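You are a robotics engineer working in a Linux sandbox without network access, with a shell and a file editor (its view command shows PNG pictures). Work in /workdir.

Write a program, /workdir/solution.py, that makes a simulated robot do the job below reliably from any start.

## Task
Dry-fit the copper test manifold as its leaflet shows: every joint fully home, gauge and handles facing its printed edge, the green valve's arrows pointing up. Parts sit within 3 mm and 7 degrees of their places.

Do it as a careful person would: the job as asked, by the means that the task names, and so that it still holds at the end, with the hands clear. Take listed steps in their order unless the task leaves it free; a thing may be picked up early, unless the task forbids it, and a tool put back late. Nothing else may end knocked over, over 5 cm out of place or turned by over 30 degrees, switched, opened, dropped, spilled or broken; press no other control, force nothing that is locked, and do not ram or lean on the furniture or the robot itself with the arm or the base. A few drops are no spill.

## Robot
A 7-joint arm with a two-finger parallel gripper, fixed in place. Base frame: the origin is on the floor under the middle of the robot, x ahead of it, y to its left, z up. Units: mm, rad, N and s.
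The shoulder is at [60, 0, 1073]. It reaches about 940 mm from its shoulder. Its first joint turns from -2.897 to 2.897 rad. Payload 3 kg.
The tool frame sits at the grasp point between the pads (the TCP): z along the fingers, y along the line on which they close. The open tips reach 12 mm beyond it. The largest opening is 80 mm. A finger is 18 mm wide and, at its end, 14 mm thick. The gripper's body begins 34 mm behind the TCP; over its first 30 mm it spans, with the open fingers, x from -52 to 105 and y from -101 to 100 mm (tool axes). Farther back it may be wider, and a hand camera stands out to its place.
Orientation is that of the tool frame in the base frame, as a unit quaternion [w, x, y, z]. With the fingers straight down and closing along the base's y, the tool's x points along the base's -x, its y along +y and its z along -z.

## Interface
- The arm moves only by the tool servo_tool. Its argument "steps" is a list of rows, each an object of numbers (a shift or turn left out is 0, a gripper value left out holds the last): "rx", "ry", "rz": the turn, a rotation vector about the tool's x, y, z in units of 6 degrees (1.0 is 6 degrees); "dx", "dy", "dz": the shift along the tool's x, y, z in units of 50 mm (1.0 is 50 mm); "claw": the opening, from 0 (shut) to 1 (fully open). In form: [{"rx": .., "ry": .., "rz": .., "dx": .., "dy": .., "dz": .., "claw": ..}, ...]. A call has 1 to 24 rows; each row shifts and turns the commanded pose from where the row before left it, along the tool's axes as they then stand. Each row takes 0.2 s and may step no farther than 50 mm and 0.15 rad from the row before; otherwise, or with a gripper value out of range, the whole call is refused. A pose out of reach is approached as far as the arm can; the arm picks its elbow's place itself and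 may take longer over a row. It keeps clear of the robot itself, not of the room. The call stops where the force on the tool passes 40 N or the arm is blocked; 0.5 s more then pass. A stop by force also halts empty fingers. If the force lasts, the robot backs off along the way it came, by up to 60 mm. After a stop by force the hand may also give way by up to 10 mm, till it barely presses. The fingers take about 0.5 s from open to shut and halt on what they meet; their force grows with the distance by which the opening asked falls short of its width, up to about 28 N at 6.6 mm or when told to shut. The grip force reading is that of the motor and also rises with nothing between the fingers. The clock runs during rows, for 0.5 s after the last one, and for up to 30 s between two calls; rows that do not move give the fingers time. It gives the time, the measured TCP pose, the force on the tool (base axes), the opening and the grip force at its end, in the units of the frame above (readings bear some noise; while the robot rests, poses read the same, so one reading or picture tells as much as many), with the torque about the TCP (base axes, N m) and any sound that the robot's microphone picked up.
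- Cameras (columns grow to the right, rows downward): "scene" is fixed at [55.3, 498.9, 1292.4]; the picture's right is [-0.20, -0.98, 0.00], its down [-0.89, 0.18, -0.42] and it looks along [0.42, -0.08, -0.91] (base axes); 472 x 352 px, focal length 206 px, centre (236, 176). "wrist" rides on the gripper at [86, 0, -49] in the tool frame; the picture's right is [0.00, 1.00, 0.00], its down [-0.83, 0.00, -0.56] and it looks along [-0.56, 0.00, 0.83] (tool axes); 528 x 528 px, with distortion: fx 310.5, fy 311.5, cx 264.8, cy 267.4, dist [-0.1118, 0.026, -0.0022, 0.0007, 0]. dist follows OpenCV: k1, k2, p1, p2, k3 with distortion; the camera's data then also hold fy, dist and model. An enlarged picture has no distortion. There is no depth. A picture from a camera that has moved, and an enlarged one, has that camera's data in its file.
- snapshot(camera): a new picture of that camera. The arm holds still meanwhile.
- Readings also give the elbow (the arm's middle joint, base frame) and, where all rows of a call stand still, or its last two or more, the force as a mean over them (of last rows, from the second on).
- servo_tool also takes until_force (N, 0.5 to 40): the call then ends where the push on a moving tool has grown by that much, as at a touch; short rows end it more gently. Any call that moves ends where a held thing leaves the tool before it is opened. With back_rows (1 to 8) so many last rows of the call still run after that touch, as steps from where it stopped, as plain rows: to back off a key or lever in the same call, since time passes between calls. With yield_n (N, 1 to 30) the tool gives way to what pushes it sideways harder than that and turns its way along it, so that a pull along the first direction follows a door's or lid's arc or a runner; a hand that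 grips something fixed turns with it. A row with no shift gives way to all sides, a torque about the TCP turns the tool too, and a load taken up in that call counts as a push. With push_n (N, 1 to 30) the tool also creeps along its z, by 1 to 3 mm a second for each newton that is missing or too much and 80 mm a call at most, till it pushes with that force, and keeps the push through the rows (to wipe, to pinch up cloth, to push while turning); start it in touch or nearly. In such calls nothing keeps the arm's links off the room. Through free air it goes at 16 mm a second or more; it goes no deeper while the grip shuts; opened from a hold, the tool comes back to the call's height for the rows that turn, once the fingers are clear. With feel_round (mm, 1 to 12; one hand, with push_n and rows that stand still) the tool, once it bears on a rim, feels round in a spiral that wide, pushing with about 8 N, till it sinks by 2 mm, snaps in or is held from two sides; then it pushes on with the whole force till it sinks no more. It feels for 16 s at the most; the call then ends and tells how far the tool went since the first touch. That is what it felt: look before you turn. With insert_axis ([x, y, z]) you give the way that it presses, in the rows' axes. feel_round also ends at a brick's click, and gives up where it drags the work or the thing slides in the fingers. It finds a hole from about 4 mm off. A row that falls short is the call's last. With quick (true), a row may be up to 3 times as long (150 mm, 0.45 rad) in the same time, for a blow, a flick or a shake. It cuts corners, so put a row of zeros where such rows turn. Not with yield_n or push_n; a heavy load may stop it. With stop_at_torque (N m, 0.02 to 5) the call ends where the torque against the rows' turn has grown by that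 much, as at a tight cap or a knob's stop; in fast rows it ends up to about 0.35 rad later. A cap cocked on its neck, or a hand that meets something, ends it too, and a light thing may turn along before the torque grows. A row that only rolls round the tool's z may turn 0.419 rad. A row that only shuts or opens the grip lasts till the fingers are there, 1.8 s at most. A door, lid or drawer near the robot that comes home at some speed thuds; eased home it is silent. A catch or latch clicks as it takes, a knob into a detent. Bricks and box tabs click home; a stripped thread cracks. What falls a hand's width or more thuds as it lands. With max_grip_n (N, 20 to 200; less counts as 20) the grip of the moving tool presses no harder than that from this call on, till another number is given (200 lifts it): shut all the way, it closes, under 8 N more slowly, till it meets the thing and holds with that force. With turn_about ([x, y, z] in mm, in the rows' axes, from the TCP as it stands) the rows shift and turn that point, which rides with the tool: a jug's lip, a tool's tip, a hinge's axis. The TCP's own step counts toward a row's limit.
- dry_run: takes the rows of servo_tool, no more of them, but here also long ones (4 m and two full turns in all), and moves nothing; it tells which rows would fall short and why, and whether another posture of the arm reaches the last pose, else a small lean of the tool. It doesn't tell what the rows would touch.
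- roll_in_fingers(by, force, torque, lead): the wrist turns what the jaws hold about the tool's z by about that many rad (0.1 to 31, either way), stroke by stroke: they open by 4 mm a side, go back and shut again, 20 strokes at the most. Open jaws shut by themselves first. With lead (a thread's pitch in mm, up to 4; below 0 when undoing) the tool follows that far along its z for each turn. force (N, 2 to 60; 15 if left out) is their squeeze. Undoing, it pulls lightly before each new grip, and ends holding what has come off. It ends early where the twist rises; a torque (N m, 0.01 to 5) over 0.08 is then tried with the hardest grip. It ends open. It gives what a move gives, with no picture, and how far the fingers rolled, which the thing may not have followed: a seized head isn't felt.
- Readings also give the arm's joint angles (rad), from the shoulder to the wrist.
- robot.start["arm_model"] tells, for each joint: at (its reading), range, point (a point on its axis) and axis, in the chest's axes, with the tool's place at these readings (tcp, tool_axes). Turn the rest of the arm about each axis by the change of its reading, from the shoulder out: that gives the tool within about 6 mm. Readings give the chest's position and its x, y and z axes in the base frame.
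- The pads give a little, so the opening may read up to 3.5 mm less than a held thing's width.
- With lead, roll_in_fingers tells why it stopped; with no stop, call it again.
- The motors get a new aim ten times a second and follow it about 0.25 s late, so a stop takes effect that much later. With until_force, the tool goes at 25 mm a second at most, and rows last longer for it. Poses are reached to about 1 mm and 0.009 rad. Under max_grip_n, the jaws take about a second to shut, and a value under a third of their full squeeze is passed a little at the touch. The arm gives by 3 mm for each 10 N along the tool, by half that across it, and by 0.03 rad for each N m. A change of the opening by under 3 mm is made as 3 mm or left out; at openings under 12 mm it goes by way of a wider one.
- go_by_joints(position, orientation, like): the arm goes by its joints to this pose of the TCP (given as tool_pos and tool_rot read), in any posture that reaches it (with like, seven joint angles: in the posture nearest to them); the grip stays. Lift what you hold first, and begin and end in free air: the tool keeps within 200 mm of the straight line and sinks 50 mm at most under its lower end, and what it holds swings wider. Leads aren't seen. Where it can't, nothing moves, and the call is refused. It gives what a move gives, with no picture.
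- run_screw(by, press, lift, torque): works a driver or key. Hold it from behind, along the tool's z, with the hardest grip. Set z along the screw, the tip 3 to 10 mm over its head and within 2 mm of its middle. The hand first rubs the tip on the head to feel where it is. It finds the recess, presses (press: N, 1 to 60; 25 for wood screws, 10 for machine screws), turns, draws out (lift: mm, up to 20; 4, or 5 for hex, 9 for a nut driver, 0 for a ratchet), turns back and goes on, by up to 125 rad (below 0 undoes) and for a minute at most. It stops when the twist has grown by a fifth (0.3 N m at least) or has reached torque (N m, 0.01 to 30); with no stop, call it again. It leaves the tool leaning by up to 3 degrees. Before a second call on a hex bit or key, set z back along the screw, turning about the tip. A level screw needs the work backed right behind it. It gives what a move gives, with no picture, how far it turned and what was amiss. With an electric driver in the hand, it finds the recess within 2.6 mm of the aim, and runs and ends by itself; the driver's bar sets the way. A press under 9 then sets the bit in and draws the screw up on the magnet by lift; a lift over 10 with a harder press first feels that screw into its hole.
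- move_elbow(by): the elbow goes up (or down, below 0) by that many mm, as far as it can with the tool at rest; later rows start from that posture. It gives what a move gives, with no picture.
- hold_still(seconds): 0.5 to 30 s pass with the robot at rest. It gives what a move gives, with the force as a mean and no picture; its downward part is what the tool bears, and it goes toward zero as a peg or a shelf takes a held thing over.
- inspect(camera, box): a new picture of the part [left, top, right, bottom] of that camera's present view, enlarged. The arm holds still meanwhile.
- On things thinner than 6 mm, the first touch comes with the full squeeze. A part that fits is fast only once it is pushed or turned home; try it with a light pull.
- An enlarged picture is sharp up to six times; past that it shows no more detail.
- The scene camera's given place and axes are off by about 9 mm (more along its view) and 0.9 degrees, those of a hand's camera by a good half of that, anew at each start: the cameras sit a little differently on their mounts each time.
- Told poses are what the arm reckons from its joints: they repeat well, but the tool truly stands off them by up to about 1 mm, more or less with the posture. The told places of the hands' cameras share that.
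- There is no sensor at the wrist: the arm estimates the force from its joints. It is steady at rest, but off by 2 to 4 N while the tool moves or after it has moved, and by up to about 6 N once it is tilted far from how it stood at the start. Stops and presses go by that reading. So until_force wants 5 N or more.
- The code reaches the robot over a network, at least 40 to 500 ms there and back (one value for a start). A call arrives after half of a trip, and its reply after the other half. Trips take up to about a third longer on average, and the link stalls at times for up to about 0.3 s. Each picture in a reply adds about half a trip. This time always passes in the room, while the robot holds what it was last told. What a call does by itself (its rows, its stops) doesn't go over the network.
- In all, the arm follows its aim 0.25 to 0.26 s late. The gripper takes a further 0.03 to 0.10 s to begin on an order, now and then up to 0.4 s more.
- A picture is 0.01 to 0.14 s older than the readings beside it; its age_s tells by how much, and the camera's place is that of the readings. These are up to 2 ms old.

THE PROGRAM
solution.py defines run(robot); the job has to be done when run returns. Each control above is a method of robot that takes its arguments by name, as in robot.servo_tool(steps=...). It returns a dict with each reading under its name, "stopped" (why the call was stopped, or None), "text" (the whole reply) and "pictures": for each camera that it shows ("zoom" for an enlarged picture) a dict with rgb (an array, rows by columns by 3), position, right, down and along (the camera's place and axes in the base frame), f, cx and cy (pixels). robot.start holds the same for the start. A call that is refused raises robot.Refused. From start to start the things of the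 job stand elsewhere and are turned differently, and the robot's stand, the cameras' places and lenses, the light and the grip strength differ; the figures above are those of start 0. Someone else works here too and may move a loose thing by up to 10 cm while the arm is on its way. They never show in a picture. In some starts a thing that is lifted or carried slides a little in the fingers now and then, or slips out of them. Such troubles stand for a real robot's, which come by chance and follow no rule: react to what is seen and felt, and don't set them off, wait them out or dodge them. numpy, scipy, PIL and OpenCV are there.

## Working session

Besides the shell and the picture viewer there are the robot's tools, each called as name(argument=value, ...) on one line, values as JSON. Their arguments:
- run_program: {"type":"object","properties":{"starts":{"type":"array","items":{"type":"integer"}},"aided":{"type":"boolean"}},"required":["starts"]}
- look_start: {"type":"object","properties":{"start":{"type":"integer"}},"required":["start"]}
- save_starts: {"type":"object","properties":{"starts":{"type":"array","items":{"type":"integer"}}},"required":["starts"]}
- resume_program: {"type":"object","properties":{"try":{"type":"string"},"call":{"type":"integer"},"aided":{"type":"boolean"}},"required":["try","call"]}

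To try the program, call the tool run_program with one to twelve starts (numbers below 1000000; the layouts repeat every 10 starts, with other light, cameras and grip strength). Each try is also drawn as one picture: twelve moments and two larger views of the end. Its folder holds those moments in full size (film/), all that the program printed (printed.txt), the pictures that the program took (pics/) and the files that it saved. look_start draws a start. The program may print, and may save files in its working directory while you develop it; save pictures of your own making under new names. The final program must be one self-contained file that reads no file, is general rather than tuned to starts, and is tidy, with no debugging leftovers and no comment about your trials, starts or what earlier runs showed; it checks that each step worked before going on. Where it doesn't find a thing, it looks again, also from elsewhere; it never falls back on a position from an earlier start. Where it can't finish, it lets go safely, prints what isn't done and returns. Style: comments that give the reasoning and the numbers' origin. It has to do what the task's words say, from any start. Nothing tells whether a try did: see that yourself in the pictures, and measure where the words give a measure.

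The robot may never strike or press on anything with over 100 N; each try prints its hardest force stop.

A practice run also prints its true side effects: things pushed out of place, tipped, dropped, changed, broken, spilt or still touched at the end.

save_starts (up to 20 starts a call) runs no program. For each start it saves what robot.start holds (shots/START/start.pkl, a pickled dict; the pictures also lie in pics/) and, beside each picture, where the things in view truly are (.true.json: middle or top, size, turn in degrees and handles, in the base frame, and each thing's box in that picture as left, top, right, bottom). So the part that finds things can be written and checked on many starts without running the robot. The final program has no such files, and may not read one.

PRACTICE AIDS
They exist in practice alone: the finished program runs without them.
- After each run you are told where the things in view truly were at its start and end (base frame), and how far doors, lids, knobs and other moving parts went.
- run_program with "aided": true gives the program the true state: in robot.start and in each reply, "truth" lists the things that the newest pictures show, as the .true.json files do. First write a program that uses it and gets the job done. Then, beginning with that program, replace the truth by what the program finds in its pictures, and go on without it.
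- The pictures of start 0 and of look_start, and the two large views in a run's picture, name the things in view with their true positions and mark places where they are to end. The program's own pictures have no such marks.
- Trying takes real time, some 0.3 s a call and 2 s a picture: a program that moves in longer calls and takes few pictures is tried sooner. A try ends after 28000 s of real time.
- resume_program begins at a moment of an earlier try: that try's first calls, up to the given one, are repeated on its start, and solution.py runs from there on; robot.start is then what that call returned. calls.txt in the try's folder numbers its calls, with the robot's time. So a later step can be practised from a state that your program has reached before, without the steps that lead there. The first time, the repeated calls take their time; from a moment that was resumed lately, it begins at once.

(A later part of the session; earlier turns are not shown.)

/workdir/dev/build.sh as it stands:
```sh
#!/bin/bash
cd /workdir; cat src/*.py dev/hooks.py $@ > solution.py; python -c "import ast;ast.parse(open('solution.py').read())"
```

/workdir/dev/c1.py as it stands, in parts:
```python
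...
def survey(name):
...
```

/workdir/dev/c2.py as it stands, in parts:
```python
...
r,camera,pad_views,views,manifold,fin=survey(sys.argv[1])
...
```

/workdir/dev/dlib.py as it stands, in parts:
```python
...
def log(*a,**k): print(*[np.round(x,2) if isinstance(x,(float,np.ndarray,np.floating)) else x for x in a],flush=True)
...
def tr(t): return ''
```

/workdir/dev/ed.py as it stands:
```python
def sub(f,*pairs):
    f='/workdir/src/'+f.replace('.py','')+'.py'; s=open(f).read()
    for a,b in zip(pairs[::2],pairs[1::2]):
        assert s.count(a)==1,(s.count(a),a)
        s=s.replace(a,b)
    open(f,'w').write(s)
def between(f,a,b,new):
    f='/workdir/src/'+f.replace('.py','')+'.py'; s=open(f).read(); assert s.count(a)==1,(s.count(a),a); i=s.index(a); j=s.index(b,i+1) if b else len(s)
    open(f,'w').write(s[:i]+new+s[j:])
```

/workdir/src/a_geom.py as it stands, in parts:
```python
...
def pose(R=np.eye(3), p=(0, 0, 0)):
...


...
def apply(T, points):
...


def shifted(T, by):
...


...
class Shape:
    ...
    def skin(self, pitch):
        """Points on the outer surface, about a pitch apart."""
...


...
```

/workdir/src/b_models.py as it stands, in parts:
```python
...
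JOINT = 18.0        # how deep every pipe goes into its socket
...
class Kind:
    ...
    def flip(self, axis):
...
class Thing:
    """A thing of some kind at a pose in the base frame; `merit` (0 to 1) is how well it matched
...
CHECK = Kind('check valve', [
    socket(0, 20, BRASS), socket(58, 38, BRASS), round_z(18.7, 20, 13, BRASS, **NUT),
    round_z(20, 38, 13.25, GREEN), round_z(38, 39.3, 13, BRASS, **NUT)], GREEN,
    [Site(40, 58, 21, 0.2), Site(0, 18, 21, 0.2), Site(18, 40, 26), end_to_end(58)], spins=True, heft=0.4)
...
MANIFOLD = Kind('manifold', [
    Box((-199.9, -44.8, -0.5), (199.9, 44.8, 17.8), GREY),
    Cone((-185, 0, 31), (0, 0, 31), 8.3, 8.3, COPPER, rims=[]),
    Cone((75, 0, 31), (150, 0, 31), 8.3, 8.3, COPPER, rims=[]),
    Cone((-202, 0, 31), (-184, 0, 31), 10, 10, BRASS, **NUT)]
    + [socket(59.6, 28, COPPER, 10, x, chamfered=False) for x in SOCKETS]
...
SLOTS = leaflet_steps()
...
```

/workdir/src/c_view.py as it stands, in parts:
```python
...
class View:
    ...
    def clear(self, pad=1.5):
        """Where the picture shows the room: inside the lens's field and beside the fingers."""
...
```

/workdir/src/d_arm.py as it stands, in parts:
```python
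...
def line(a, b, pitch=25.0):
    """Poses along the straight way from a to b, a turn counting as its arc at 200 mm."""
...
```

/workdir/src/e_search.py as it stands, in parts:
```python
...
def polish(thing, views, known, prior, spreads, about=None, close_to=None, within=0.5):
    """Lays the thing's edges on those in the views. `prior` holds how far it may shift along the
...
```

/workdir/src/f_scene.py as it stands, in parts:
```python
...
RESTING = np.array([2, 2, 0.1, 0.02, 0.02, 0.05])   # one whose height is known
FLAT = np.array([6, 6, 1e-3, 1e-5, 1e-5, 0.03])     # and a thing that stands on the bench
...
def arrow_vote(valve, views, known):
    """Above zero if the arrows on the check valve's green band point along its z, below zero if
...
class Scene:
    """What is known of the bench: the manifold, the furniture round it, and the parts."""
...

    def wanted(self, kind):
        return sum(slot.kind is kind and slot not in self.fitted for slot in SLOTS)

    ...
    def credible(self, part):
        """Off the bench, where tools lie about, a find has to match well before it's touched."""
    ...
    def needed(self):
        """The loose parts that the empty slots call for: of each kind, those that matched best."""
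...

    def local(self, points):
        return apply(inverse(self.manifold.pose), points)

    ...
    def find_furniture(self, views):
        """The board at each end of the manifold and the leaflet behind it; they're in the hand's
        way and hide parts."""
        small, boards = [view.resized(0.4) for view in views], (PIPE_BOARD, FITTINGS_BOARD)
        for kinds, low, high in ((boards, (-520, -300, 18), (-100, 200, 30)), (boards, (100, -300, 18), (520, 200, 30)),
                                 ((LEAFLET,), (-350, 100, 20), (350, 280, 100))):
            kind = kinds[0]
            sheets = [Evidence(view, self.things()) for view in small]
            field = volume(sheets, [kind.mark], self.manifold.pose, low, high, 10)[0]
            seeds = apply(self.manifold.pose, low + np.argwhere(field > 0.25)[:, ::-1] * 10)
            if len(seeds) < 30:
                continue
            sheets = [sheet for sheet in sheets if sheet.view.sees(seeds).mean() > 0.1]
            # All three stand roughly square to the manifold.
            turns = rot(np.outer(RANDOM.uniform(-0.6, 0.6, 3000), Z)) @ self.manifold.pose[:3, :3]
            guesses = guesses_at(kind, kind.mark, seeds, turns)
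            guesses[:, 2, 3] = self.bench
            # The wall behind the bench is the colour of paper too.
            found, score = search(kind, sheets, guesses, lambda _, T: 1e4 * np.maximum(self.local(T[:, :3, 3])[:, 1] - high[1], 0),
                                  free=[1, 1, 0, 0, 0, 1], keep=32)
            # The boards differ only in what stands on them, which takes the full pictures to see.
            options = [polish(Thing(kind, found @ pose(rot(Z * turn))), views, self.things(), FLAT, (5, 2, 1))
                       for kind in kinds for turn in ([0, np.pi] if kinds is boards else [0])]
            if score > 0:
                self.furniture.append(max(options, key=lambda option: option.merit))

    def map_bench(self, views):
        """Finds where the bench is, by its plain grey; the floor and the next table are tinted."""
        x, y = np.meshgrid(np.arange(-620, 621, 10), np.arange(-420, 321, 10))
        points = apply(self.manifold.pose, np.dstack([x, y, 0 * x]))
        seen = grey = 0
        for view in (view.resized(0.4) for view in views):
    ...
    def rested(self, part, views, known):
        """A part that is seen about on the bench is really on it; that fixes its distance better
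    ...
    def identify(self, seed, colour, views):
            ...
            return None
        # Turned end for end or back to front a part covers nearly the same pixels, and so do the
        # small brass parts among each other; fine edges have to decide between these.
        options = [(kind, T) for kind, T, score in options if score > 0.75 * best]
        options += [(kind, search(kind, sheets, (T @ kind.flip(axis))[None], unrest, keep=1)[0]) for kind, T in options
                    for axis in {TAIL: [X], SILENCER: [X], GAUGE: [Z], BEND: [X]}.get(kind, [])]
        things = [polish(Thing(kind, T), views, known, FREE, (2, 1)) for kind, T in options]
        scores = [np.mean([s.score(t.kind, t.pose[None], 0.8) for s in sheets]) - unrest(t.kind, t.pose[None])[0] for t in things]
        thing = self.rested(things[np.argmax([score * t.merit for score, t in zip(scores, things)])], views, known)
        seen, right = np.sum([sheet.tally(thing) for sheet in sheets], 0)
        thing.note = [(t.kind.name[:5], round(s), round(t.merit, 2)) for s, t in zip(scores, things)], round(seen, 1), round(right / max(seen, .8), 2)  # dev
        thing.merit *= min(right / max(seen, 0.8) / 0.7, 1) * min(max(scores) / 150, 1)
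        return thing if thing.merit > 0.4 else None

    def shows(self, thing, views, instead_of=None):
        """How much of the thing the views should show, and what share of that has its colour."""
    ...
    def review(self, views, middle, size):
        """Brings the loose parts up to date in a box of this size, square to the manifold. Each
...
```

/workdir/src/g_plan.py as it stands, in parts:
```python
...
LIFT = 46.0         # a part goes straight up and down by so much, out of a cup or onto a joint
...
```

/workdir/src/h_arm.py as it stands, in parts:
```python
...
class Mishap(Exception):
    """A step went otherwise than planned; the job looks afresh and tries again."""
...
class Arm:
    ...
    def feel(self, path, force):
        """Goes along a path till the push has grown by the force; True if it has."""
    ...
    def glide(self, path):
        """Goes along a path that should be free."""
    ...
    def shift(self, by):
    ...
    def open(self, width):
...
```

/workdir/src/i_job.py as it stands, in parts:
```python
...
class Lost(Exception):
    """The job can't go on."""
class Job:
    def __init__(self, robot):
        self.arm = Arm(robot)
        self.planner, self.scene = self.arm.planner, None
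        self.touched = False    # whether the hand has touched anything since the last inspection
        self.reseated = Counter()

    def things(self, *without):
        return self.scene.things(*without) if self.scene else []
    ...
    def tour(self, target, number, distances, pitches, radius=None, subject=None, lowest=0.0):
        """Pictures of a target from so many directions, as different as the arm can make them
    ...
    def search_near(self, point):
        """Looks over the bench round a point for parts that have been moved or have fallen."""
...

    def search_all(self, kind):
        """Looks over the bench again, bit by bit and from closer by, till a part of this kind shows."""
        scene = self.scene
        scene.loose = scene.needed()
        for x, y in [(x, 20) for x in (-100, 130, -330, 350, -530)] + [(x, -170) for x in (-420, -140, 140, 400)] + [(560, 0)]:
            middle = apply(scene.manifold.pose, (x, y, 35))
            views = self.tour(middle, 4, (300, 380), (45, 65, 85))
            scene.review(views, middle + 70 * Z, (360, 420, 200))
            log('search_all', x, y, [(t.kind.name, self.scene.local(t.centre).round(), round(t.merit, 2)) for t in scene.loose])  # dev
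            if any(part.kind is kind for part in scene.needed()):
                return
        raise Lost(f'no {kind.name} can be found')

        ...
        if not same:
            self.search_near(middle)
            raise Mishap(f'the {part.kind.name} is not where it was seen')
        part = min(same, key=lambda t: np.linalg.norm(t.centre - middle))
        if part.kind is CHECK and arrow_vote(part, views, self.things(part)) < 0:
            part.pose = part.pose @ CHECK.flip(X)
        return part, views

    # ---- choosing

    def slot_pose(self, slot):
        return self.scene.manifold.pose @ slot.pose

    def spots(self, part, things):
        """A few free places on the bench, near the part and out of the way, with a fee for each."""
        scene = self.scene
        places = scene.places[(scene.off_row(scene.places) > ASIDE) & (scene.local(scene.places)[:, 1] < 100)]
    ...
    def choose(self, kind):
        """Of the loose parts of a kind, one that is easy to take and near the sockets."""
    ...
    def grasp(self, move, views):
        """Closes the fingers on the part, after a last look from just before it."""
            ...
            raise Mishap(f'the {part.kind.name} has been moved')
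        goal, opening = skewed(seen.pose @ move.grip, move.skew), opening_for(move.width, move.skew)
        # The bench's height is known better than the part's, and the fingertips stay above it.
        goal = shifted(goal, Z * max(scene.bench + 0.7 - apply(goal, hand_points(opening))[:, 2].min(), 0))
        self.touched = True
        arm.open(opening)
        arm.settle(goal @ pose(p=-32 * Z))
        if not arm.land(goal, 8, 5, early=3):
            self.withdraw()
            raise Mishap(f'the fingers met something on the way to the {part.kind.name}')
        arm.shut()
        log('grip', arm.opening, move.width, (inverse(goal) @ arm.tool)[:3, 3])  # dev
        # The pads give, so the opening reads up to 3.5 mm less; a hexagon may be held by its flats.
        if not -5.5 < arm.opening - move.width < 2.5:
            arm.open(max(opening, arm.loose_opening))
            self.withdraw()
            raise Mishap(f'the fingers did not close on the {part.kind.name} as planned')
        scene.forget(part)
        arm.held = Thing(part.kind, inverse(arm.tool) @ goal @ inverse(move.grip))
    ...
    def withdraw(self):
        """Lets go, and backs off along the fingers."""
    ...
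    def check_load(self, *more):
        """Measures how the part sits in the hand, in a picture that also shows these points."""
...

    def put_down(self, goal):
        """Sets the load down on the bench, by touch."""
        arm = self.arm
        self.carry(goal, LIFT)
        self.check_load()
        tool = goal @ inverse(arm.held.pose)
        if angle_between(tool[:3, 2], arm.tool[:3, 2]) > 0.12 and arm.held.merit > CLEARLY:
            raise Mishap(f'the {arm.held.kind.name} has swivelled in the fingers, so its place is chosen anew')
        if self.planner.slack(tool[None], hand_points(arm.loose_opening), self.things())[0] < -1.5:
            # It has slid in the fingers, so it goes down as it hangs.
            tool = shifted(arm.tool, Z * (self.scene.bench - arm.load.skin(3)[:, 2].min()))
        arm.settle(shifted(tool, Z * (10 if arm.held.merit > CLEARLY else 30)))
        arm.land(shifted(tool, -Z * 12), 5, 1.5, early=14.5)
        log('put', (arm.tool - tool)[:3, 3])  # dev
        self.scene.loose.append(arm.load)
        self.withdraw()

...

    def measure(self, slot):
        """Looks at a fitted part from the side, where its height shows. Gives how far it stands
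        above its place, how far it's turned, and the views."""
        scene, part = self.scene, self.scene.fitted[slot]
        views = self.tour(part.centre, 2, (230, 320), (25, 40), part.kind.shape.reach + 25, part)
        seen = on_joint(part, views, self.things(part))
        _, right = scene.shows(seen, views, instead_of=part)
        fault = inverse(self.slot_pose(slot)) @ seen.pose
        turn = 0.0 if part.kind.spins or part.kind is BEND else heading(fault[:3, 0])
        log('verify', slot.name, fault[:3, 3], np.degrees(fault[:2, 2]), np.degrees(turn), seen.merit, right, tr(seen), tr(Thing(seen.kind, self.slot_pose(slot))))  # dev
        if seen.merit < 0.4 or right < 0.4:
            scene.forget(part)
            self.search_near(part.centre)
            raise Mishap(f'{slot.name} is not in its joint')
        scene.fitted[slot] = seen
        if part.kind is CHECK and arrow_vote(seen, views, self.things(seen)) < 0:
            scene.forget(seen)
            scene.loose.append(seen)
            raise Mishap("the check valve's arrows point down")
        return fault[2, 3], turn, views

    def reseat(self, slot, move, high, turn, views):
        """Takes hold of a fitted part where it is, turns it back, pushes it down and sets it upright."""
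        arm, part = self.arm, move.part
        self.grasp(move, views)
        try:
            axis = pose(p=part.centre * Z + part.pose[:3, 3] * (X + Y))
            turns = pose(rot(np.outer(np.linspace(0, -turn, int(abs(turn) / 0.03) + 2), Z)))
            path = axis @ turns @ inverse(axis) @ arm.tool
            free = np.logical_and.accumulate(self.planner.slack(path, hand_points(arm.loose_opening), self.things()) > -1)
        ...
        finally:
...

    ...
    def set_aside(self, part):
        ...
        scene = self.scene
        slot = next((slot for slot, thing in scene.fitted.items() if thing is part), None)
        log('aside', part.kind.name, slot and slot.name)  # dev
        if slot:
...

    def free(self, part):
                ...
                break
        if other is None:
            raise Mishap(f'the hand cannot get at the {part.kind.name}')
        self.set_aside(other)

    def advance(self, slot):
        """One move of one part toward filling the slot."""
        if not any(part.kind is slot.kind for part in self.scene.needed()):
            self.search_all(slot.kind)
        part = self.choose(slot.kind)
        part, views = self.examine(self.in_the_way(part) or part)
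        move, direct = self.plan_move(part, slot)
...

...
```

```bash
cd /workdir/dev; cat > e1.py <<'EOF'
from ed import *
sub('f_scene', """            if score > 0:
                self.furniture.append(max(options, key=lambda option: option.merit))
""", """            if score > 0:
                # A board's top edge may be taken for its foot, some millimetres off; so the fit is also begun from beside.
                best = max(options, key=lambda option: option.merit)
                options += [polish(Thing(best.kind, best.pose @ pose(p=6 * side)), views, self.things(), FLAT, (2, 1))
                            for side in (X, -X, Y, -Y)]
                log('   board', [(self.local(o.pose[:3, 3])[:2].round(1), o.merit) for o in options])  # dev
                self.furniture.append(max(options, key=lambda option: option.merit))
""")
EOF
python e1.py; cat > f1.py <<'EOF'
from c1 import *
for name in sys.argv[1:]:
    r,cam,pads,views,man,fin=survey(name); cam.error=fin
    n=int([l for l in open(r.dir+'/log.txt') if 'furniture' in l][0].split()[0][1:])
    sc=Scene(Thing(MANIFOLD,r.states[n+1]['manifold'])); t=time.time()
    sc.find_furniture(views); print(name,time.time()-t,[(t.kind.name, sc.local(t.pose[:3, 3])[:2].round(1), round(t.merit, 2)) for t in sc.furniture])
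EOF
export OMP_NUM_THREADS=1 OPENBLAS_NUM_THREADS=1; (python f1.py 024_start72 024_start67 > /tmp/a.txt 2>&1 &  python f1.py 024_start64 015_start53 > /tmp/b.txt 2>&1; wait); cat /tmp/a.txt /tmp/b.txt | sed 's/array//g; s/np.float64//g' | cut -c1-420
```

```text
   board [(([-360.9,  -48.9]), np.float32(0.66407835)), (([-360.9,  -48.8]), np.float32(0.46853495)), (([-360.9,  -48. ]), np.float32(0.22225232)), (([-360.8,  -50.2]), np.float32(0.23138273)), (([-355.3,  -49. ]), np.float32(0.33467913)), (([-366.9,  -48.8]), np.float32(0.30176115)), (([-360.9,  -43.6]), np.float32(0.37500355)), (([-361. ,  -54.8]), np.float32(0.36920482))]
   board [(([326.2, -60.6]), np.float32(0.26528922)), (([326.6, -60.7]), np.float32(0.27656874)), (([326.9, -63. ]), np.float32(0.38299677)), (([326.8, -63.7]), np.float32(0.3857498)), (([320.5, -62.9]), np.float32(0.18302588)), (([332.3, -63.7]), np.float32(0.14859731)), (([326.5, -70.3]), np.float32(0.5554356)), (([327.1, -57.5]), np.float32(0.38728616))]
   board [(([-32.8, 188.9]), np.float32(0.6691818)), (([-25.7, 188.8]), np.float32(0.4846401)), (([-38.7, 189.1]), np.float32(0.46812683)), (([-32.1, 193.3]), np.float32(0.23514426)), (([-33.4, 184.2]), np.float32(0.34686086))]
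024_start72 11.185113906860352 [('pipe board', ([-360.9,  -48.9]), np.float32(0.66)), ('fittings board', ([326.5, -70.3]), np.float32(0.56)), ('leaflet', ([-32.8, 188.9]), np.float32(0.67))]
   board [(([-314.7,  -60. ]), np.float32(0.66236484)), (([-314.7,  -59.9]), np.float32(0.43861893)), (([-315.8,  -58.6]), np.float32(0.19350399)), (([-317.2,  -59.3]), np.float32(0.25270578)), (([-309.4,  -60. ]), np.float32(0.32890573)), (([-320.7,  -59.9]), np.float32(0.28610647)), (([-314.7,  -54.6]), np.float32(0.33402663)), (([-314.7,  -65.4]), np.float32(0.32539678))]
   board [(([324.9, -26.5]), np.float32(0.24603066)), (([325. , -26.5]), np.float32(0.25087374)), (([326.6, -35.6]), np.float32(0.6113655)), (([326.4, -32. ]), np.float32(0.3918661)), (([333.4, -35.3]), np.float32(0.3048556)), (([321.3, -36.2]), np.float32(0.32588136)), (([326.3, -30.8]), np.float32(0.3508262)), (([326.9, -40. ]), np.float32(0.3699151))]
   board [(([ 85.8, 164.7]), np.float32(0.6710062)), (([ 92.1, 163.9]), np.float32(0.4390971)), (([ 78.3, 165.7]), np.float32(0.48375234)), (([ 86.7, 168.9]), np.float32(0.26866746)), (([ 85. , 160.2]), np.float32(0.33227104))]
024_start67 9.789034366607666 [('pipe board', ([-314.7,  -60. ]), np.float32(0.66)), ('fittings board', ([326.6, -35.6]), np.float32(0.61)), ('leaflet', ([ 85.8, 164.7]), np.float32(0.67))]
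   board [(([-307.1,  -30.5]), np.float32(0.6633385)), (([-307.1,  -30.5]), np.float32(0.4479596)), (([-310.,  -29.]), np.float32(0.29690737)), (([-310. ,  -29.5]), np.float32(0.28246635)), (([-301.7,  -29.8]), np.float32(0.30670792)), (([-312.7,  -31.2]), np.float32(0.2882667)), (([-307.8,  -25.2]), np.float32(0.35080737)), (([-306.5,  -35.2]), np.float32(0.34793025))]
   board [(([314.4, -47.7]), np.float32(0.13035236)), (([314.5, -46.5]), np.float32(0.14061715)), (([314.6, -51.1]), np.float32(0.6593157)), (([314.6, -51.1]), np.float32(0.5702763)), (([320.8, -50.7]), np.float32(0.2572495)), (([309. , -51.5]), np.float32(0.32475483)), (([314.3, -46.3]), np.float32(0.40637258)), (([314.9, -56.4]), np.float32(0.4123837))]
   board [(([-145.6,  137.3]), np.float32(0.7319698)), (([-137.9,  136.8]), np.float32(0.45873898)), (([-152.5,  138.1]), np.float32(0.51798624)), (([-146.5,  142.8]), np.float32(0.20907372)), (([-145.7,  132.7]), np.float32(0.3654444))]
024_start64 11.264737129211426 [('pipe board', ([-307.1,  -30.5]), np.float32(0.66)), ('fittings board', ([314.6, -51.1]), np.float32(0.66)), ('leaflet', ([-145.6,  137.3]), np.float32(0.73))]
   board [(([-288.5,  -67. ]), np.float32(0.7340905)), (([-288.7,  -66.9]), np.float32(0.4829085)), (([-291.5,  -66.4]), np.float32(0.3562426)), (([-291.4,  -67.1]), np.float32(0.34757733)), (([-283. ,  -65.9]), np.float32(0.34565195)), (([-294.2,  -67.9]), np.float32(0.2958677)), (([-289.8,  -61.2]), np.float32(0.3767036)), (([-287.7,  -72. ]), np.float32(0.37453282))]
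   board [(([ 307.3, -110.8]), np.float32(0.2512256)), (([ 306.7, -110.9]), np.float32(0.2770031)), (([ 308.2, -108.8]), np.float32(0.42802864)), (([ 308.2, -109.5]), np.float32(0.42548048)), (([ 313.9, -109.1]), np.float32(0.1197065)), (([ 301.9, -109.5]), np.float32(0.17181775)), (([ 307.8, -101.1]), np.float32(0.65115774)), (([ 308.5, -114.7]), np.float32(0.41316348))]
   board [(([  9.2, 113.7]), np.float32(0.7382353)), (([ 17. , 114.3]), np.float32(0.5258948)), (([  2.3, 113.6]), np.float32(0.4930319)), (([  8.7, 119.3]), np.float32(0.23748176)), (([  9.4, 109.5]), np.float32(0.4643925))]
015_start53 9.951690673828125 [('pipe board', ([-288.5,  -67. ]), np.float32(0.73)), ('fittings board', ([ 307.8, -101.1]), np.float32(0.65)), ('leaflet', ([  9.2, 113.7]), np.float32(0.74))]
```

```bash
cd /workdir/dev; cat > e1.py <<'EOF'
from ed import *
between('f_scene', "            if score > 0:\n", "    def map_bench", """            if score <= 0:
                continue
            # A board's top edge may be taken for its foot, which holds the fit some 6 mm off; so it's
            # begun again from beside the best place, for as long as that helps.
            best, before = max(options, key=lambda option: option.merit), 0.0
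            while best.merit > before + 0.02:
                options = [polish(Thing(best.kind, best.pose @ pose(p=6 * side)), views, self.things(), FLAT, (3, 2, 1))
                           for side in (0 * X, X, -X, Y, -Y)]
                best, before = max([best, *options], key=lambda option: option.merit), best.merit
            self.furniture.append(best)

""")
EOF
cat ed.py; python e1.py; sed -n '/def find_furniture/,/def map_bench/p' ../src/f_scene.py | tail -20
export OMP_NUM_THREADS=1 OPENBLAS_NUM_THREADS=1; (python f1.py 024_start72 024_start67 > /tmp/a.txt 2>&1 &  python f1.py 024_start64 015_start53 > /tmp/b.txt 2>&1; wait); cat /tmp/a.txt /tmp/b.txt | sed 's/array//g; s/np.float32//g' | cut -c1-420
```

```text
def sub(f,*pairs):
    f='/workdir/src/'+f.replace('.py','')+'.py'; s=open(f).read()
    for a,b in zip(pairs[::2],pairs[1::2]):
        assert s.count(a)==1,(s.count(a),a)
        s=s.replace(a,b)
    open(f,'w').write(s)
def between(f,a,b,new):
    f='/workdir/src/'+f.replace('.py','')+'.py'; s=open(f).read(); assert s.count(a)==1,(s.count(a),a); i=s.index(a); j=s.index(b,i+1) if b else len(s)
    open(f,'w').write(s[:i]+new+s[j:])
            guesses = guesses_at(kind, kind.mark, seeds, turns)
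            guesses[:, 2, 3] = self.bench
            # The wall behind the bench is the colour of paper too.
            found, score = search(kind, sheets, guesses, lambda _, T: 1e4 * np.maximum(self.local(T[:, :3, 3])[:, 1] - high[1], 0),
                                  free=[1, 1, 0, 0, 0, 1], keep=32)
            # The boards differ only in what stands on them, which takes the full pictures to see.
            options = [polish(Thing(kind, found @ pose(rot(Z * turn))), views, self.things(), FLAT, (5, 2, 1))
                       for kind in kinds for turn in ([0, np.pi] if kinds is boards else [0])]
            if score <= 0:
                continue
            # A board's top edge may be taken for its foot, which holds the fit some 6 mm off; so it's
            # begun again from beside the best place, for as long as that helps.
            best, before = max(options, key=lambda option: option.merit), 0.0
            while best.merit > before + 0.02:
                options = [polish(Thing(best.kind, best.pose @ pose(p=6 * side)), views, self.things(), FLAT, (3, 2, 1))
                           for side in (0 * X, X, -X, Y, -Y)]
                best, before = max([best, *options], key=lambda option: option.merit), best.merit
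            self.furniture.append(best)

    def map_bench(self, views):
024_start72 15.640408754348755 [('pipe board', ([-360.9,  -48.9]), (0.66)), ('fittings board', ([326.5, -70.3]), (0.55)), ('leaflet', ([-32.8, 188.9]), (0.67))]
024_start67 12.519428253173828 [('pipe board', ([-314.7,  -60. ]), (0.66)), ('fittings board', ([326.6, -35.8]), (0.62)), ('leaflet', ([ 85.7, 164.7]), (0.67))]
024_start64 13.636430501937866 [('pipe board', ([-307.1,  -30.5]), (0.66)), ('fittings board', ([314.6, -51.1]), (0.66)), ('leaflet', ([-145.6,  137.3]), (0.73))]
015_start53 14.740361213684082 [('pipe board', ([-288.5,  -67. ]), (0.73)), ('fittings board', ([ 307.8, -101. ]), (0.65)), ('leaflet', ([  9.2, 113.7]), (0.74))]
```

```bash
cd /workdir; grep -n -E "MISHAP|aside|nudge|examine short|search_all|=====" runs/024_start67/log.txt | cut -c1-260 | sed -n 1,140p | grep -v "=====" | head -60
```

```text
32:[68 251s] examine short riser [-93. -32.  45.] ((medium riser [-94. -32.  58.] 0.68 (((short 432 0.74) (mediu 497 0.68)) 2.00 0.91) T:[ 66.6 166.5  -2.3] yaw - tilt 0/179))
34:[77 267s] MISHAP the short riser is not where it was seen
36:[81 279s] examine short riser [-104.   16.   43.] ((short riser [-104.   16.   44.] 0.85 (((short 342 0.85)) 1.70 0.93) T:[-0.2  0.6  1. ] yaw - tilt 0/0))
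49:[106 311s] examine short riser [-325. -225.   25.] ((short riser [-325. -225.   25.] 0.79 (((short 456 0.76)) 2.00 0.83) T:[0.1 0.5 0.6] yaw - tilt 0/0))
105:[226 498s] examine short riser [-327.   89.   25.] ((short riser [-327.   89.   25.] 0.82 (((short 615 0.81)) 2.00 0.87) T:[0.1 0.5 0.6] yaw - tilt 0/180))
111:[240 515s] MISHAP the short riser has swivelled in the fingers, so its place is chosen anew
179:[373 677s] examine short riser [-407. -124.   25.] ((short riser [-408. -124.   25.] 0.76 (((short 508 0.77)) 2.00 0.87) T:[-0.4  0.5  0.6] yaw - tilt 0/180))
194:[401 707s] examine short riser [-500. -220.   24.] ((short riser [-493. -234.    8.] 0.82 (((short 642 0.86)) 2.00 0.91) T:[-0.7  0.4  0.8] yaw - tilt 90/90))
224:[464 775s] search_all -100 20 ((silencer [ 372. -147.   43.] 0.82) (return bend [ -88. -213.   33.] 0.77) (gauge [ 285. -154.   57.] 0.66) (short riser [-94. -31.  44.] 0.76))
225:[471 782s] examine short riser [-94. -31.  44.] ((short riser [-94. -31.  44.] 0.75 (((short 484 0.75)) 2.00 0.88) T:[-0.8  0.5  0.4] yaw - tilt 0/0))
226:[471 808s] aside hose tail the hose tail over socket 2
234:[486 829s] MISHAP the hose tail has swivelled in the fingers, so its place is chosen anew
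240:[489 834s] MISHAP the arm was stopped on its way (stopped in row 3: the force on the tool passed its limit at 40 N (the readings are from after the stop); the commanded pose is now the measured one)
244:[491 837s] MISHAP the hose tail has swivelled in the fingers, so its place is chosen anew
250:[494 842s] MISHAP the arm was stopped on its way (stopped in row 3: the force on the tool passed its limit at 40 N (the readings are from after the stop); the commanded pose is now the measured one)
256:[497 846s] MISHAP the arm was stopped on its way (stopped in row 3: the force on the tool passed its limit at 40 N (the readings are from after the stop); the commanded pose is now the measured one)
260:[499 848s] MISHAP the hose tail has swivelled in the fingers, so its place is chosen anew
269:[524 882s] MISHAP the wheel valve over socket 2 is not in its joint
271:[528 891s] examine short riser [-94. -31.  44.] ((short riser [-94. -32.  45.] 0.83 (((short 399 0.83)) 2.00 0.90) T:[-0.3  0.7 -0.3] yaw - tilt 0/0))
309:[615 996s] MISHAP the hose tail is not where it was seen
311:[623 1007s] search_all -100 20 ((short riser [-500. -220.   26.] 1.00) (silencer [ 372. -147.   43.] 0.82) (return bend [ -88. -213.   33.] 0.77) (gauge [ 285. -154.   57.] 0.66))
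312:[634 1018s] search_all 130 20 ((short riser [-500. -220.   26.] 1.00) (silencer [ 372. -147.   43.] 0.82) (return bend [ -88. -213.   33.] 0.77) (gauge [ 285. -154.   57.] 0.66))
313:[643 1030s] search_all -330 20 ((short riser [-500. -220.   26.] 1.00) (silencer [ 372. -147.   43.] 0.82) (return bend [ -88. -213.   33.] 0.77) (gauge [ 285. -154.   57.] 0.66))
314:[658 1048s] search_all 350 20 ((short riser [-500. -220.   26.] 1.00) (silencer [ 372. -147.   43.] 0.82) (return bend [ -88. -213.   33.] 0.77) (gauge [ 285. -154.   57.] 0.66))
315:[664 1092s] search_all -530 20 ((short riser [-500. -220.   26.] 1.00) (silencer [ 372. -147.   43.] 0.82) (return bend [ -88. -213.   33.] 0.77) (gauge [ 285. -154.   57.] 0.66) (gauge [-455.  230.   96.] 0.56) (silencer [-730. -157.   30.] 0.45) (silence
316:[673 1112s] search_all -420 -170 ((short riser [-500. -220.   26.] 1.00) (silencer [ 372. -147.   43.] 0.82) (return bend [ -88. -213.   33.] 0.77) (gauge [ 285. -154.   57.] 0.66) (gauge [-455.  230.   96.] 0.56) (silencer [-730. -157.   30.] 0.45) (silen
317:[682 1128s] search_all -140 -170 ((short riser [-500. -220.   26.] 1.00) (silencer [ 372. -147.   43.] 0.82) (return bend [ -88. -213.   33.] 0.77) (gauge [ 285. -154.   57.] 0.66) (gauge [-455.  230.   96.] 0.56) (silencer [-730. -157.   30.] 0.45) (silen
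320:[693 1144s] search_all 140 -170 ((short riser [-500. -220.   26.] 1.00) (silencer [ 372. -147.   43.] 0.82) (return bend [ -88. -213.   33.] 0.77) (gauge [ 285. -154.   57.] 0.66) (gauge [-455.  230.   96.] 0.56) (silencer [-730. -157.   30.] 0.45) (silenc
321:[701 1158s] search_all 400 -170 ((short riser [-500. -220.   26.] 1.00) (silencer [ 372. -147.   43.] 0.82) (return bend [ -88. -213.   33.] 0.77) (gauge [ 285. -154.   57.] 0.66) (gauge [-455.  230.   96.] 0.56) (silencer [-730. -157.   30.] 0.45) (silenc
322:[711 1184s] search_all 560 0 ((short riser [-500. -220.   26.] 1.00) (silencer [ 372. -147.   43.] 0.82) (return bend [ -88. -213.   33.] 0.77) (gauge [ 285. -154.   57.] 0.66) (gauge [-455.  230.   96.] 0.56) (silencer [-730. -157.   30.] 0.45) (silencer 
```

```bash
cd /workdir/dev; cat > e1.py <<'EOF'
from ed import *
sub('f_scene', """    def local(self, points):
""", """    def missing(self):
        \"\"\"The kinds of which too few parts are known, each as often as it's short.\"\"\"
        return Counter(slot.kind for slot in SLOTS if slot not in self.fitted) - Counter(part.kind for part in self.needed())

    def local(self, points):
""",
"""        thing = self.rested(things[np.argmax([score * t.merit for score, t in zip(scores, things)])], views, known)
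""", """        # In a close call, a kind that is still short is likelier than one of which all parts are known.
        odds = [score * t.merit * (1 if t.kind in self.missing() else 0.85) for score, t in zip(scores, things)]
        thing = self.rested(things[np.argmax(odds)], views, known)
""")
between('i_job', "    def search_all(self, kind):", "    # ---- choosing", '''    def search_all(self):
        """Looks over the bench again, bit by bit and from closer by, till no part is missing."""
        scene = self.scene
        scene.loose = scene.needed()
        for x, y in [(x, 20) for x in (-100, 130, -330, 350, -530)] + [(x, -170) for x in (-420, -140, 140, 400)] + [(560, 0)]:
            middle = apply(scene.manifold.pose, (x, y, 35))
            views = self.tour(middle, 4, (300, 380), (45, 65, 85))
            scene.review(views, middle + 70 * Z, (360, 420, 200))
            log('search_all', x, y, [(t.kind.name, self.scene.local(t.centre).round(), round(t.merit, 2)) for t in scene.loose])  # dev
            if not scene.missing():
                break
        self.unfound = scene.missing()

    def examine(self, part):
        """Looks closely at a part and its neighbours. Gives the part as it's found afresh, and
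        the views; it may also turn out to be gone, or to be another kind. What stands behind it
        can fool two views, so it takes four to tell that."""
        scene, middle, found = self.scene, part.centre, [part]

        def nearest(things):
            return min(things, key=lambda thing: np.linalg.norm(thing.centre - middle))

        for number in (2, 4):
            views = self.tour(middle, number, (240, 320), (38, 52, 70), 70 + part.kind.shape.reach, nearest(found))
            scene.loose = [thing for thing in scene.loose if thing not in found]
            found = scene.review(views, middle, (150, 150, 70 + 2 * part.kind.shape.reach))
            log('examine', part.kind.name, scene.local(middle).round(), [(t.kind.name, scene.local(t.centre).round(), round(t.merit, 2), t.note, tr(t)) for t in found])  # dev
            same = [thing for thing in found if thing.kind is part.kind and scene.credible(thing)]
            if same or not found:
                break
        if not same:
            self.search_near(middle)
            raise Mishap(f'the {part.kind.name} is not where it was seen')
        part = nearest(same)
        if part.kind is CHECK and arrow_vote(part, views, self.things(part)) < 0:
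            part.pose = part.pose @ CHECK.flip(X)
        return part, views

''')
sub('i_job', """        self.reseated = Counter()
""", """        self.reseated = Counter()
        self.unfound = Counter()    # the kinds that the last search of the whole bench left missing
""",
"""            self.withdraw()
            raise Mishap(f'the fingers met something on the way to the {part.kind.name}')
""", """            self.planner.refused.append(goal)
            self.withdraw()
            raise Mishap(f'the fingers met something on the way to the {part.kind.name}')
""",
"""        if other is None:
            raise Mishap""", """        if other is None:
            self.planner.refused.clear()    # what failed before gets another chance
            raise Mishap""",
"""    def measure(self, slot):
        \"\"\"Looks at a fitted part from the side, where its height shows. Gives how far it stands
        above its place, how far it's turned, and the views.\"\"\"
""", """    def measure(self, slot, least=0.4):
        \"\"\"Looks at a fitted part from the side, where its height shows; at least this share of its
        edges and colours must be there. Gives how far it stands above its place, how far it's
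        turned, and the views.\"\"\"
""",
"if seen.merit < 0.4 or right < 0.4:", "if min(seen.merit, right) < least:",
"""        if not any(part.kind is slot.kind for part in self.scene.needed()):
            self.search_all(slot.kind)
        part = self.choose(slot.kind)
""", """        self.take_stock(slot)
        if slot in self.scene.fitted:
            return
        part = self.choose(slot.kind)
""",
"""    def advance(self, slot):
""", """    def take_stock(self, slot):
        \"\"\"Seeks missing parts at once, since the stacks may later hem them in. One that slipped over
        its joint may have dropped into it, so the slot itself is looked at first.\"\"\"
        scene = self.scene

        def none_at_hand():
            return scene.missing()[slot.kind] == scene.wanted(slot.kind)

        if slot.kind in scene.missing() - self.unfound or none_at_hand():
            scene.fitted[slot] = Thing(slot.kind, self.slot_pose(slot))
            try:
                return self.measure(slot, 0.6)
            except Mishap:
                scene.fitted.pop(slot, None)
        if scene.missing() - self.unfound or none_at_hand():
            self.search_all()
        if none_at_hand():
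            raise Lost(f'no {slot.kind.name} can be found')

    def advance(self, slot):
""",
"""        self.grasp(move, views)
        self.arm.shift(Z * LIFT)
""", """        source = self.scene.slot_of(move.part)
        self.grasp(move, views)
        if source:
            self.draw_off(source)
        self.arm.shift(Z * LIFT)
""",
"""        slot = next((slot for slot, thing in scene.fitted.items() if thing is part), None)
""", """        slot = scene.slot_of(part)
""",
"""    def put_down(self, goal):
""", """    def draw_off(self, slot):
        \"\"\"Draws the load most of the way off its joint. Held upright, it would bear the moment of a
        handle below, jam and take that part along; so it's held toward the printed edge, the way
        that the stack leans, and a picture has to show that the parts below have stayed.\"\"\"
        arm, scene, home, rise = self.arm, self.scene, self.arm.tool, Z * (JOINT - 4)
        below = [scene.fitted[other] for other in slot.below]

        def came_along(part, view):
            stayed, risen = (polish(Thing(part.kind, T), [view], self.things(part) + [arm.load], RESTING, (1.5, 0.7)).merit
                             for T in (part.pose, shifted(part.pose, rise)))
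            log('draw off', part.kind.name, stayed, risen)  # dev
            return risen > stayed + 0.08

        for lean in (1.5, 3, 0):
            start = shifted(home, -lean * scene.manifold.pose[:3, 1])
            arm.glide(np.concatenate([line(arm.tool, start), line(start, shifted(start, rise), 1.5)]))
            view = self.check_load(*(part.skin(10) for part in below))
            if not any(came_along(part, view) for part in below):
                return
            arm.feel(line(arm.tool, shifted(home, -4 * Z), 2), 15)
        scene.fitted[slot] = arm.load
        self.withdraw()
        raise Mishap(f'{slot.name} does not come off alone')

    def put_down(self, goal):
""")
sub('f_scene', """    def wanted(self, kind):
""", """    def slot_of(self, part):
        return next((slot for slot, thing in self.fitted.items() if thing is part), None)

    def wanted(self, kind):
""")
EOF
python e1.py; cat mkresume.py; grep -n "^def line" -A14 ../src/d_arm.py ../src/a_geom.py; grep -n "def rows_along" -A18 ../src/d_arm.py; sed -n '226,240p' ../runs/024_start67/log.txt | cut -c1-220
```

```text
# usage: mkresume.py RUN N : builds solution.py to go on after call N of that run
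import sys,base64,os; sys.path.insert(0,'/workdir/dev')
from dlib import *
r=Run(sys.argv[1]); n=int(sys.argv[2]); n=min(n,max(r.states)-1); st=r.states[n+1]
import glob; lens=json.load(open(sorted(glob.glob('/workdir/runs/*_'+sys.argv[1].split('_')[1]+'/pics/000_wrist.json'))[0]))
sc=r.scene(n+1); x,y=np.meshgrid(np.arange(-600,421,10),np.arange(100,260,10)); pl=np.vstack([sc.places,apply(sc.manifold.pose,np.dstack([x,y,0*x]).reshape(-1,3))])
blob=base64.b64encode(pickle.dumps((st,r.start,lens,pl.astype(np.float32)))).decode()
open('/tmp/resume.py','w').write(f'''
import base64 as _b
_st,_start,_lens,_pl=_pk.loads(_b.b64decode("{blob}"))
_K={{k.name:k for k in PARTS+(MANIFOLD,PIPE_BOARD,FITTINGS_BOARD,LEAFLET)}}
_run=run
class _R:
    def __init__(s,robot): s._r=robot; s.Refused=robot.Refused; _lens['rgb']=np.zeros((528,528,3),np.uint8); s.start=dict(_start,pictures=dict(wrist=_lens)); s.now=robot.start
    def __getattr__(s,n): return getattr(s._r,n)
def _bearings(job):
    arm=job.arm; arm.now=arm.robot._r.now; arm.camera.error=_st['error']; arm.camera.cast=_st['cast']; arm.camera.in_tool=_st['in_tool']
    sc=job.scene=Scene(Thing(MANIFOLD,_st['manifold'])); sc.places=_pl.astype(float); np.save('places.npy',sc.places)
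    sc.furniture=[Thing(_K[k],T) for k,T in _st['furniture']]; sc.loose=[Thing(_K[k],T,m) for k,T,m in _st['loose']]
    sc.fitted={{SLOTS[i]:Thing(SLOTS[i].kind,T) for i,T in _st['fitted']}}; sc.sound=set(sc.fitted)
    if _st['held']: arm.held=Thing(_K[_st['held'][0]],_st['held'][1])
    job.planner.bench, arm.ceiling = sc.bench, sc.bench + 340
Job.get_bearings=_bearings
def run(robot): _run(_R(robot))
''')
os.system('bash /workdir/dev/build.sh /tmp/resume.py')
../src/d_arm.py:133:def line(a, b, pitch=25.0):
../src/d_arm.py-134-    """Poses along the straight way from a to b, a turn counting as its arc at 200 mm."""
../src/d_arm.py-135-    turn, shift = rotvec(b[:3, :3] @ a[:3, :3].T), b[:3, 3] - a[:3, 3]
../src/d_arm.py-136-    n = int(np.ceil(max(np.linalg.norm(shift), 200 * np.linalg.norm(turn), 1e-3) / pitch))
../src/d_arm.py-137-    s = np.linspace(0, 1, n + 1)
../src/d_arm.py-138-    return pose(rot(np.outer(s, turn)) @ a[:3, :3], a[:3, 3] + np.outer(s, shift))
../src/d_arm.py-139-
../src/d_arm.py-140-
../src/d_arm.py-141-def backward(legs):
../src/d_arm.py-142-    return [leg[::-1] for leg in legs[::-1]]
../src/d_arm.py-143-
../src/d_arm.py-144-
../src/d_arm.py-145-def rows_along(path):
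../src/d_arm.py-146-    """servo_tool's rows from pose to pose: shifts in units of 50 mm, turns in units of 6 degrees.
../src/d_arm.py-147-    Steps are split so that none passes a row's limit of 0.15 rad."""
145:def rows_along(path):
146-    """servo_tool's rows from pose to pose: shifts in units of 50 mm, turns in units of 6 degrees.
147-    Steps are split so that none passes a row's limit of 0.15 rad."""
148-    path = np.concatenate([path[:1]] + [line(a, b, 29)[1:] for a, b in zip(path, path[1:])])
149-    steps = inverse(path[:-1]) @ path[1:]
150-    values = np.hstack([steps[:, :3, 3] / 50, rotvec(steps[:, :3, :3]) / np.radians(6)])
151-    return [dict(zip(('dx', 'dy', 'dz', 'rx', 'ry', 'rz'), map(float, row))) for row in values]
[471 808s] aside hose tail the hose tail over socket 2
[475 817s]    options (184.77 185.97) (0.81 0.74)
[475 817s] verify the hose tail over socket 2 [ 0.81 -2.6   0.17] [ 0.14 -1.23] 0.00 0.81 0.86 T:[0.1 0.1 0.5] yaw - tilt 2/1 T:[-3.  -0.8  0.7] yaw - tilt 2/0
[475 818s] move False 0.56 22.00 0 [-0. -0. 30.] lean (1 0)
[477 820s] pick [ 0.31 -0.35  0.03] 0.80 0.82 0.78 0.93 T:[-0.2  0.4  0.5] yaw - tilt 2/2
[481 823s] grip 20.50 22.00 [-0.68  0.01  0.11]
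[486 829s] load [0.76 0.21 0.28] [ 0.04  7.29 -0.  ] 0.60 0.68
[486 829s]     T:[ 1.1  1.2 -0. ] yaw - tilt 2/7
[486 829s] MISHAP the hose tail has swivelled in the fingers, so its place is chosen anew
[486 829s] ===== the wheel valve over socket 2 1047.40
[488 832s] load [ 0.38  0.04 -0.35] [-0.06  0.41  0.01] 0.69 0.69
[488 832s]     T:[1.7 1.9 0.4] yaw - tilt 8/0
[489 834s]   reply stopped in row 3: the force on the tool passed its limit at 40 N (the readings are from after the stop); the commanded pose is now the measured one stops so far: 1, the hardest at 40 N
stopped in row 3: the force on the tool passed its limit at 40 N (the readings are from after the stop); the commanded pose is now the measured one
[489 834s] MISHAP the arm was stopped on its way (stopped in row 3: the force on the tool passed its limit at 40 N (the readings are from after the stop); the commanded pose is now the measured one)
```

```bash
cd /workdir/dev; cat > e1.py <<'EOF'
from ed import *
sub('i_job', """        if slot.kind in scene.missing() - self.unfound or none_at_hand():
""", """        self.unfound &= scene.missing()
        if slot.kind in scene.missing() - self.unfound or none_at_hand():
""")
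EOF
python e1.py; python mkresume.py 024_start67 464; cd ..; python -m pyflakes solution.py 2>&1 | head; sed -n '464,466p' runs/024_start67/calls.txt | cut -c1-150
```

```text
python3.13: No module named pyflakes
464 982.7 s snapshot
465 988.0 s servo_tool
466 988.2 s inspect
```

resume_program(try="024_start67", call=464, aided=true)

```text
start 67: the program ran to its end; ended at 2993 s after 932 calls; force stops 0; side effects: none; picture: runs/025_start67/film.png
truly, at the start (base frame, mm): short copper riser middle [536.0, 628.0, 755.0], turned -76.0 degrees; blue ball cock middle [567.0, 28.0, 760.0], turned 8.0 degrees; short copper riser middle [435.0, 545.0, 755.0], turned 12.0 degrees; manifold gauge middle [506.0, -65.0, 788.0], turned 91.0 degrees; medium copper riser middle [695.0, 480.0, 785.0], turned -90.0 degrees; wheel valve middle [745.0, 55.0, 757.0], turned 13.0 degrees; hose tail middle [545.0, 426.0, 755.0], turned 143.0 degrees; medium copper riser middle [695.0, 535.0, 785.0], turned -90.0 degrees; check valve middle [721.0, 154.0, 759.0], turned -31.0 degrees; short copper riser middle [676.0, 324.0, 774.0], turned 38.0 degrees; return bend middle [447.0, 308.0, 763.0], turned 167.0 degrees; long copper riser middle [695.0, 590.0, 821.0], turned -90.0 degrees; short copper riser middle [628.0, 314.0, 774.0], turned 178.0 degrees; blue ball cock middle [428.0, 144.0, 760.0], turned 72.0 degrees; short copper riser middle [749.0, 547.0, 755.0], turned 165.0 degrees; air silencer middle [513.0, -152.0, 773.0], turned 112.0 degrees
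truly, at the end (base frame, mm): short copper riser middle [658.0, 370.0, 871.0], turned 67.0 degrees; blue ball cock middle [650.0, 370.0, 834.0], turned -89.0 degrees; short copper riser middle [660.0, 70.0, 797.0], turned 154.0 degrees; manifold gauge middle [506.0, -65.0, 788.0], turned 91.0 degrees; wheel valve middle [635.0, 296.0, 856.0], turned -91.0 degrees; hose tail middle [657.0, 295.0, 892.0], turned 105.0 degrees; medium copper riser middle [660.0, 220.0, 809.0], turned -53.0 degrees; check valve middle [660.0, 220.0, 858.0], turned -1.0 degrees; short copper riser middle [660.0, 370.0, 797.0], turned 56.0 degrees; return bend middle [447.0, 308.0, 763.0], turned 167.0 degrees; long copper riser middle [660.0, 145.0, 845.0], turned -73.0 degrees; short copper riser middle [628.0, 314.0, 774.0], turned 178.0 degrees; blue ball cock middle [650.0, 70.0, 834.0], turned -90.0 degrees; short copper riser middle [658.0, 70.0, 871.0], turned 30.0 degrees; air silencer middle [513.0, -152.0, 773.0], turned 112.0 degrees; manifold leaflet middle [922.0, 122.0, 863.0], turned -97.0 degrees
94 MISHAP the hose tail has swivelled in the fingers, so its place is chosen anew
416 MISHAP the hose tail has swivelled in the fingers, so its place is chosen anew
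569 MISHAP the hose tail has swivelled in the fingers, so its place is chosen anew
714 MISHAP the hose tail has swivelled in the fingers, so its place is chosen anew
811 MISHAP the hose tail has swivelled in the fingers, so its place is chosen anew
878 MISHAP the hose tail has swivelled in the fingers, so its place is chosen anew
Stopped, since the hose tail over socket 2 could not be fitted.
Not done: the hose tail over socket 2, the short riser over socket 3, the silencer over socket 5, the gauge over socket 1, the return bend over socket 3 and 4.
fitted 12 calls 932 real 1667 cpu 449
```

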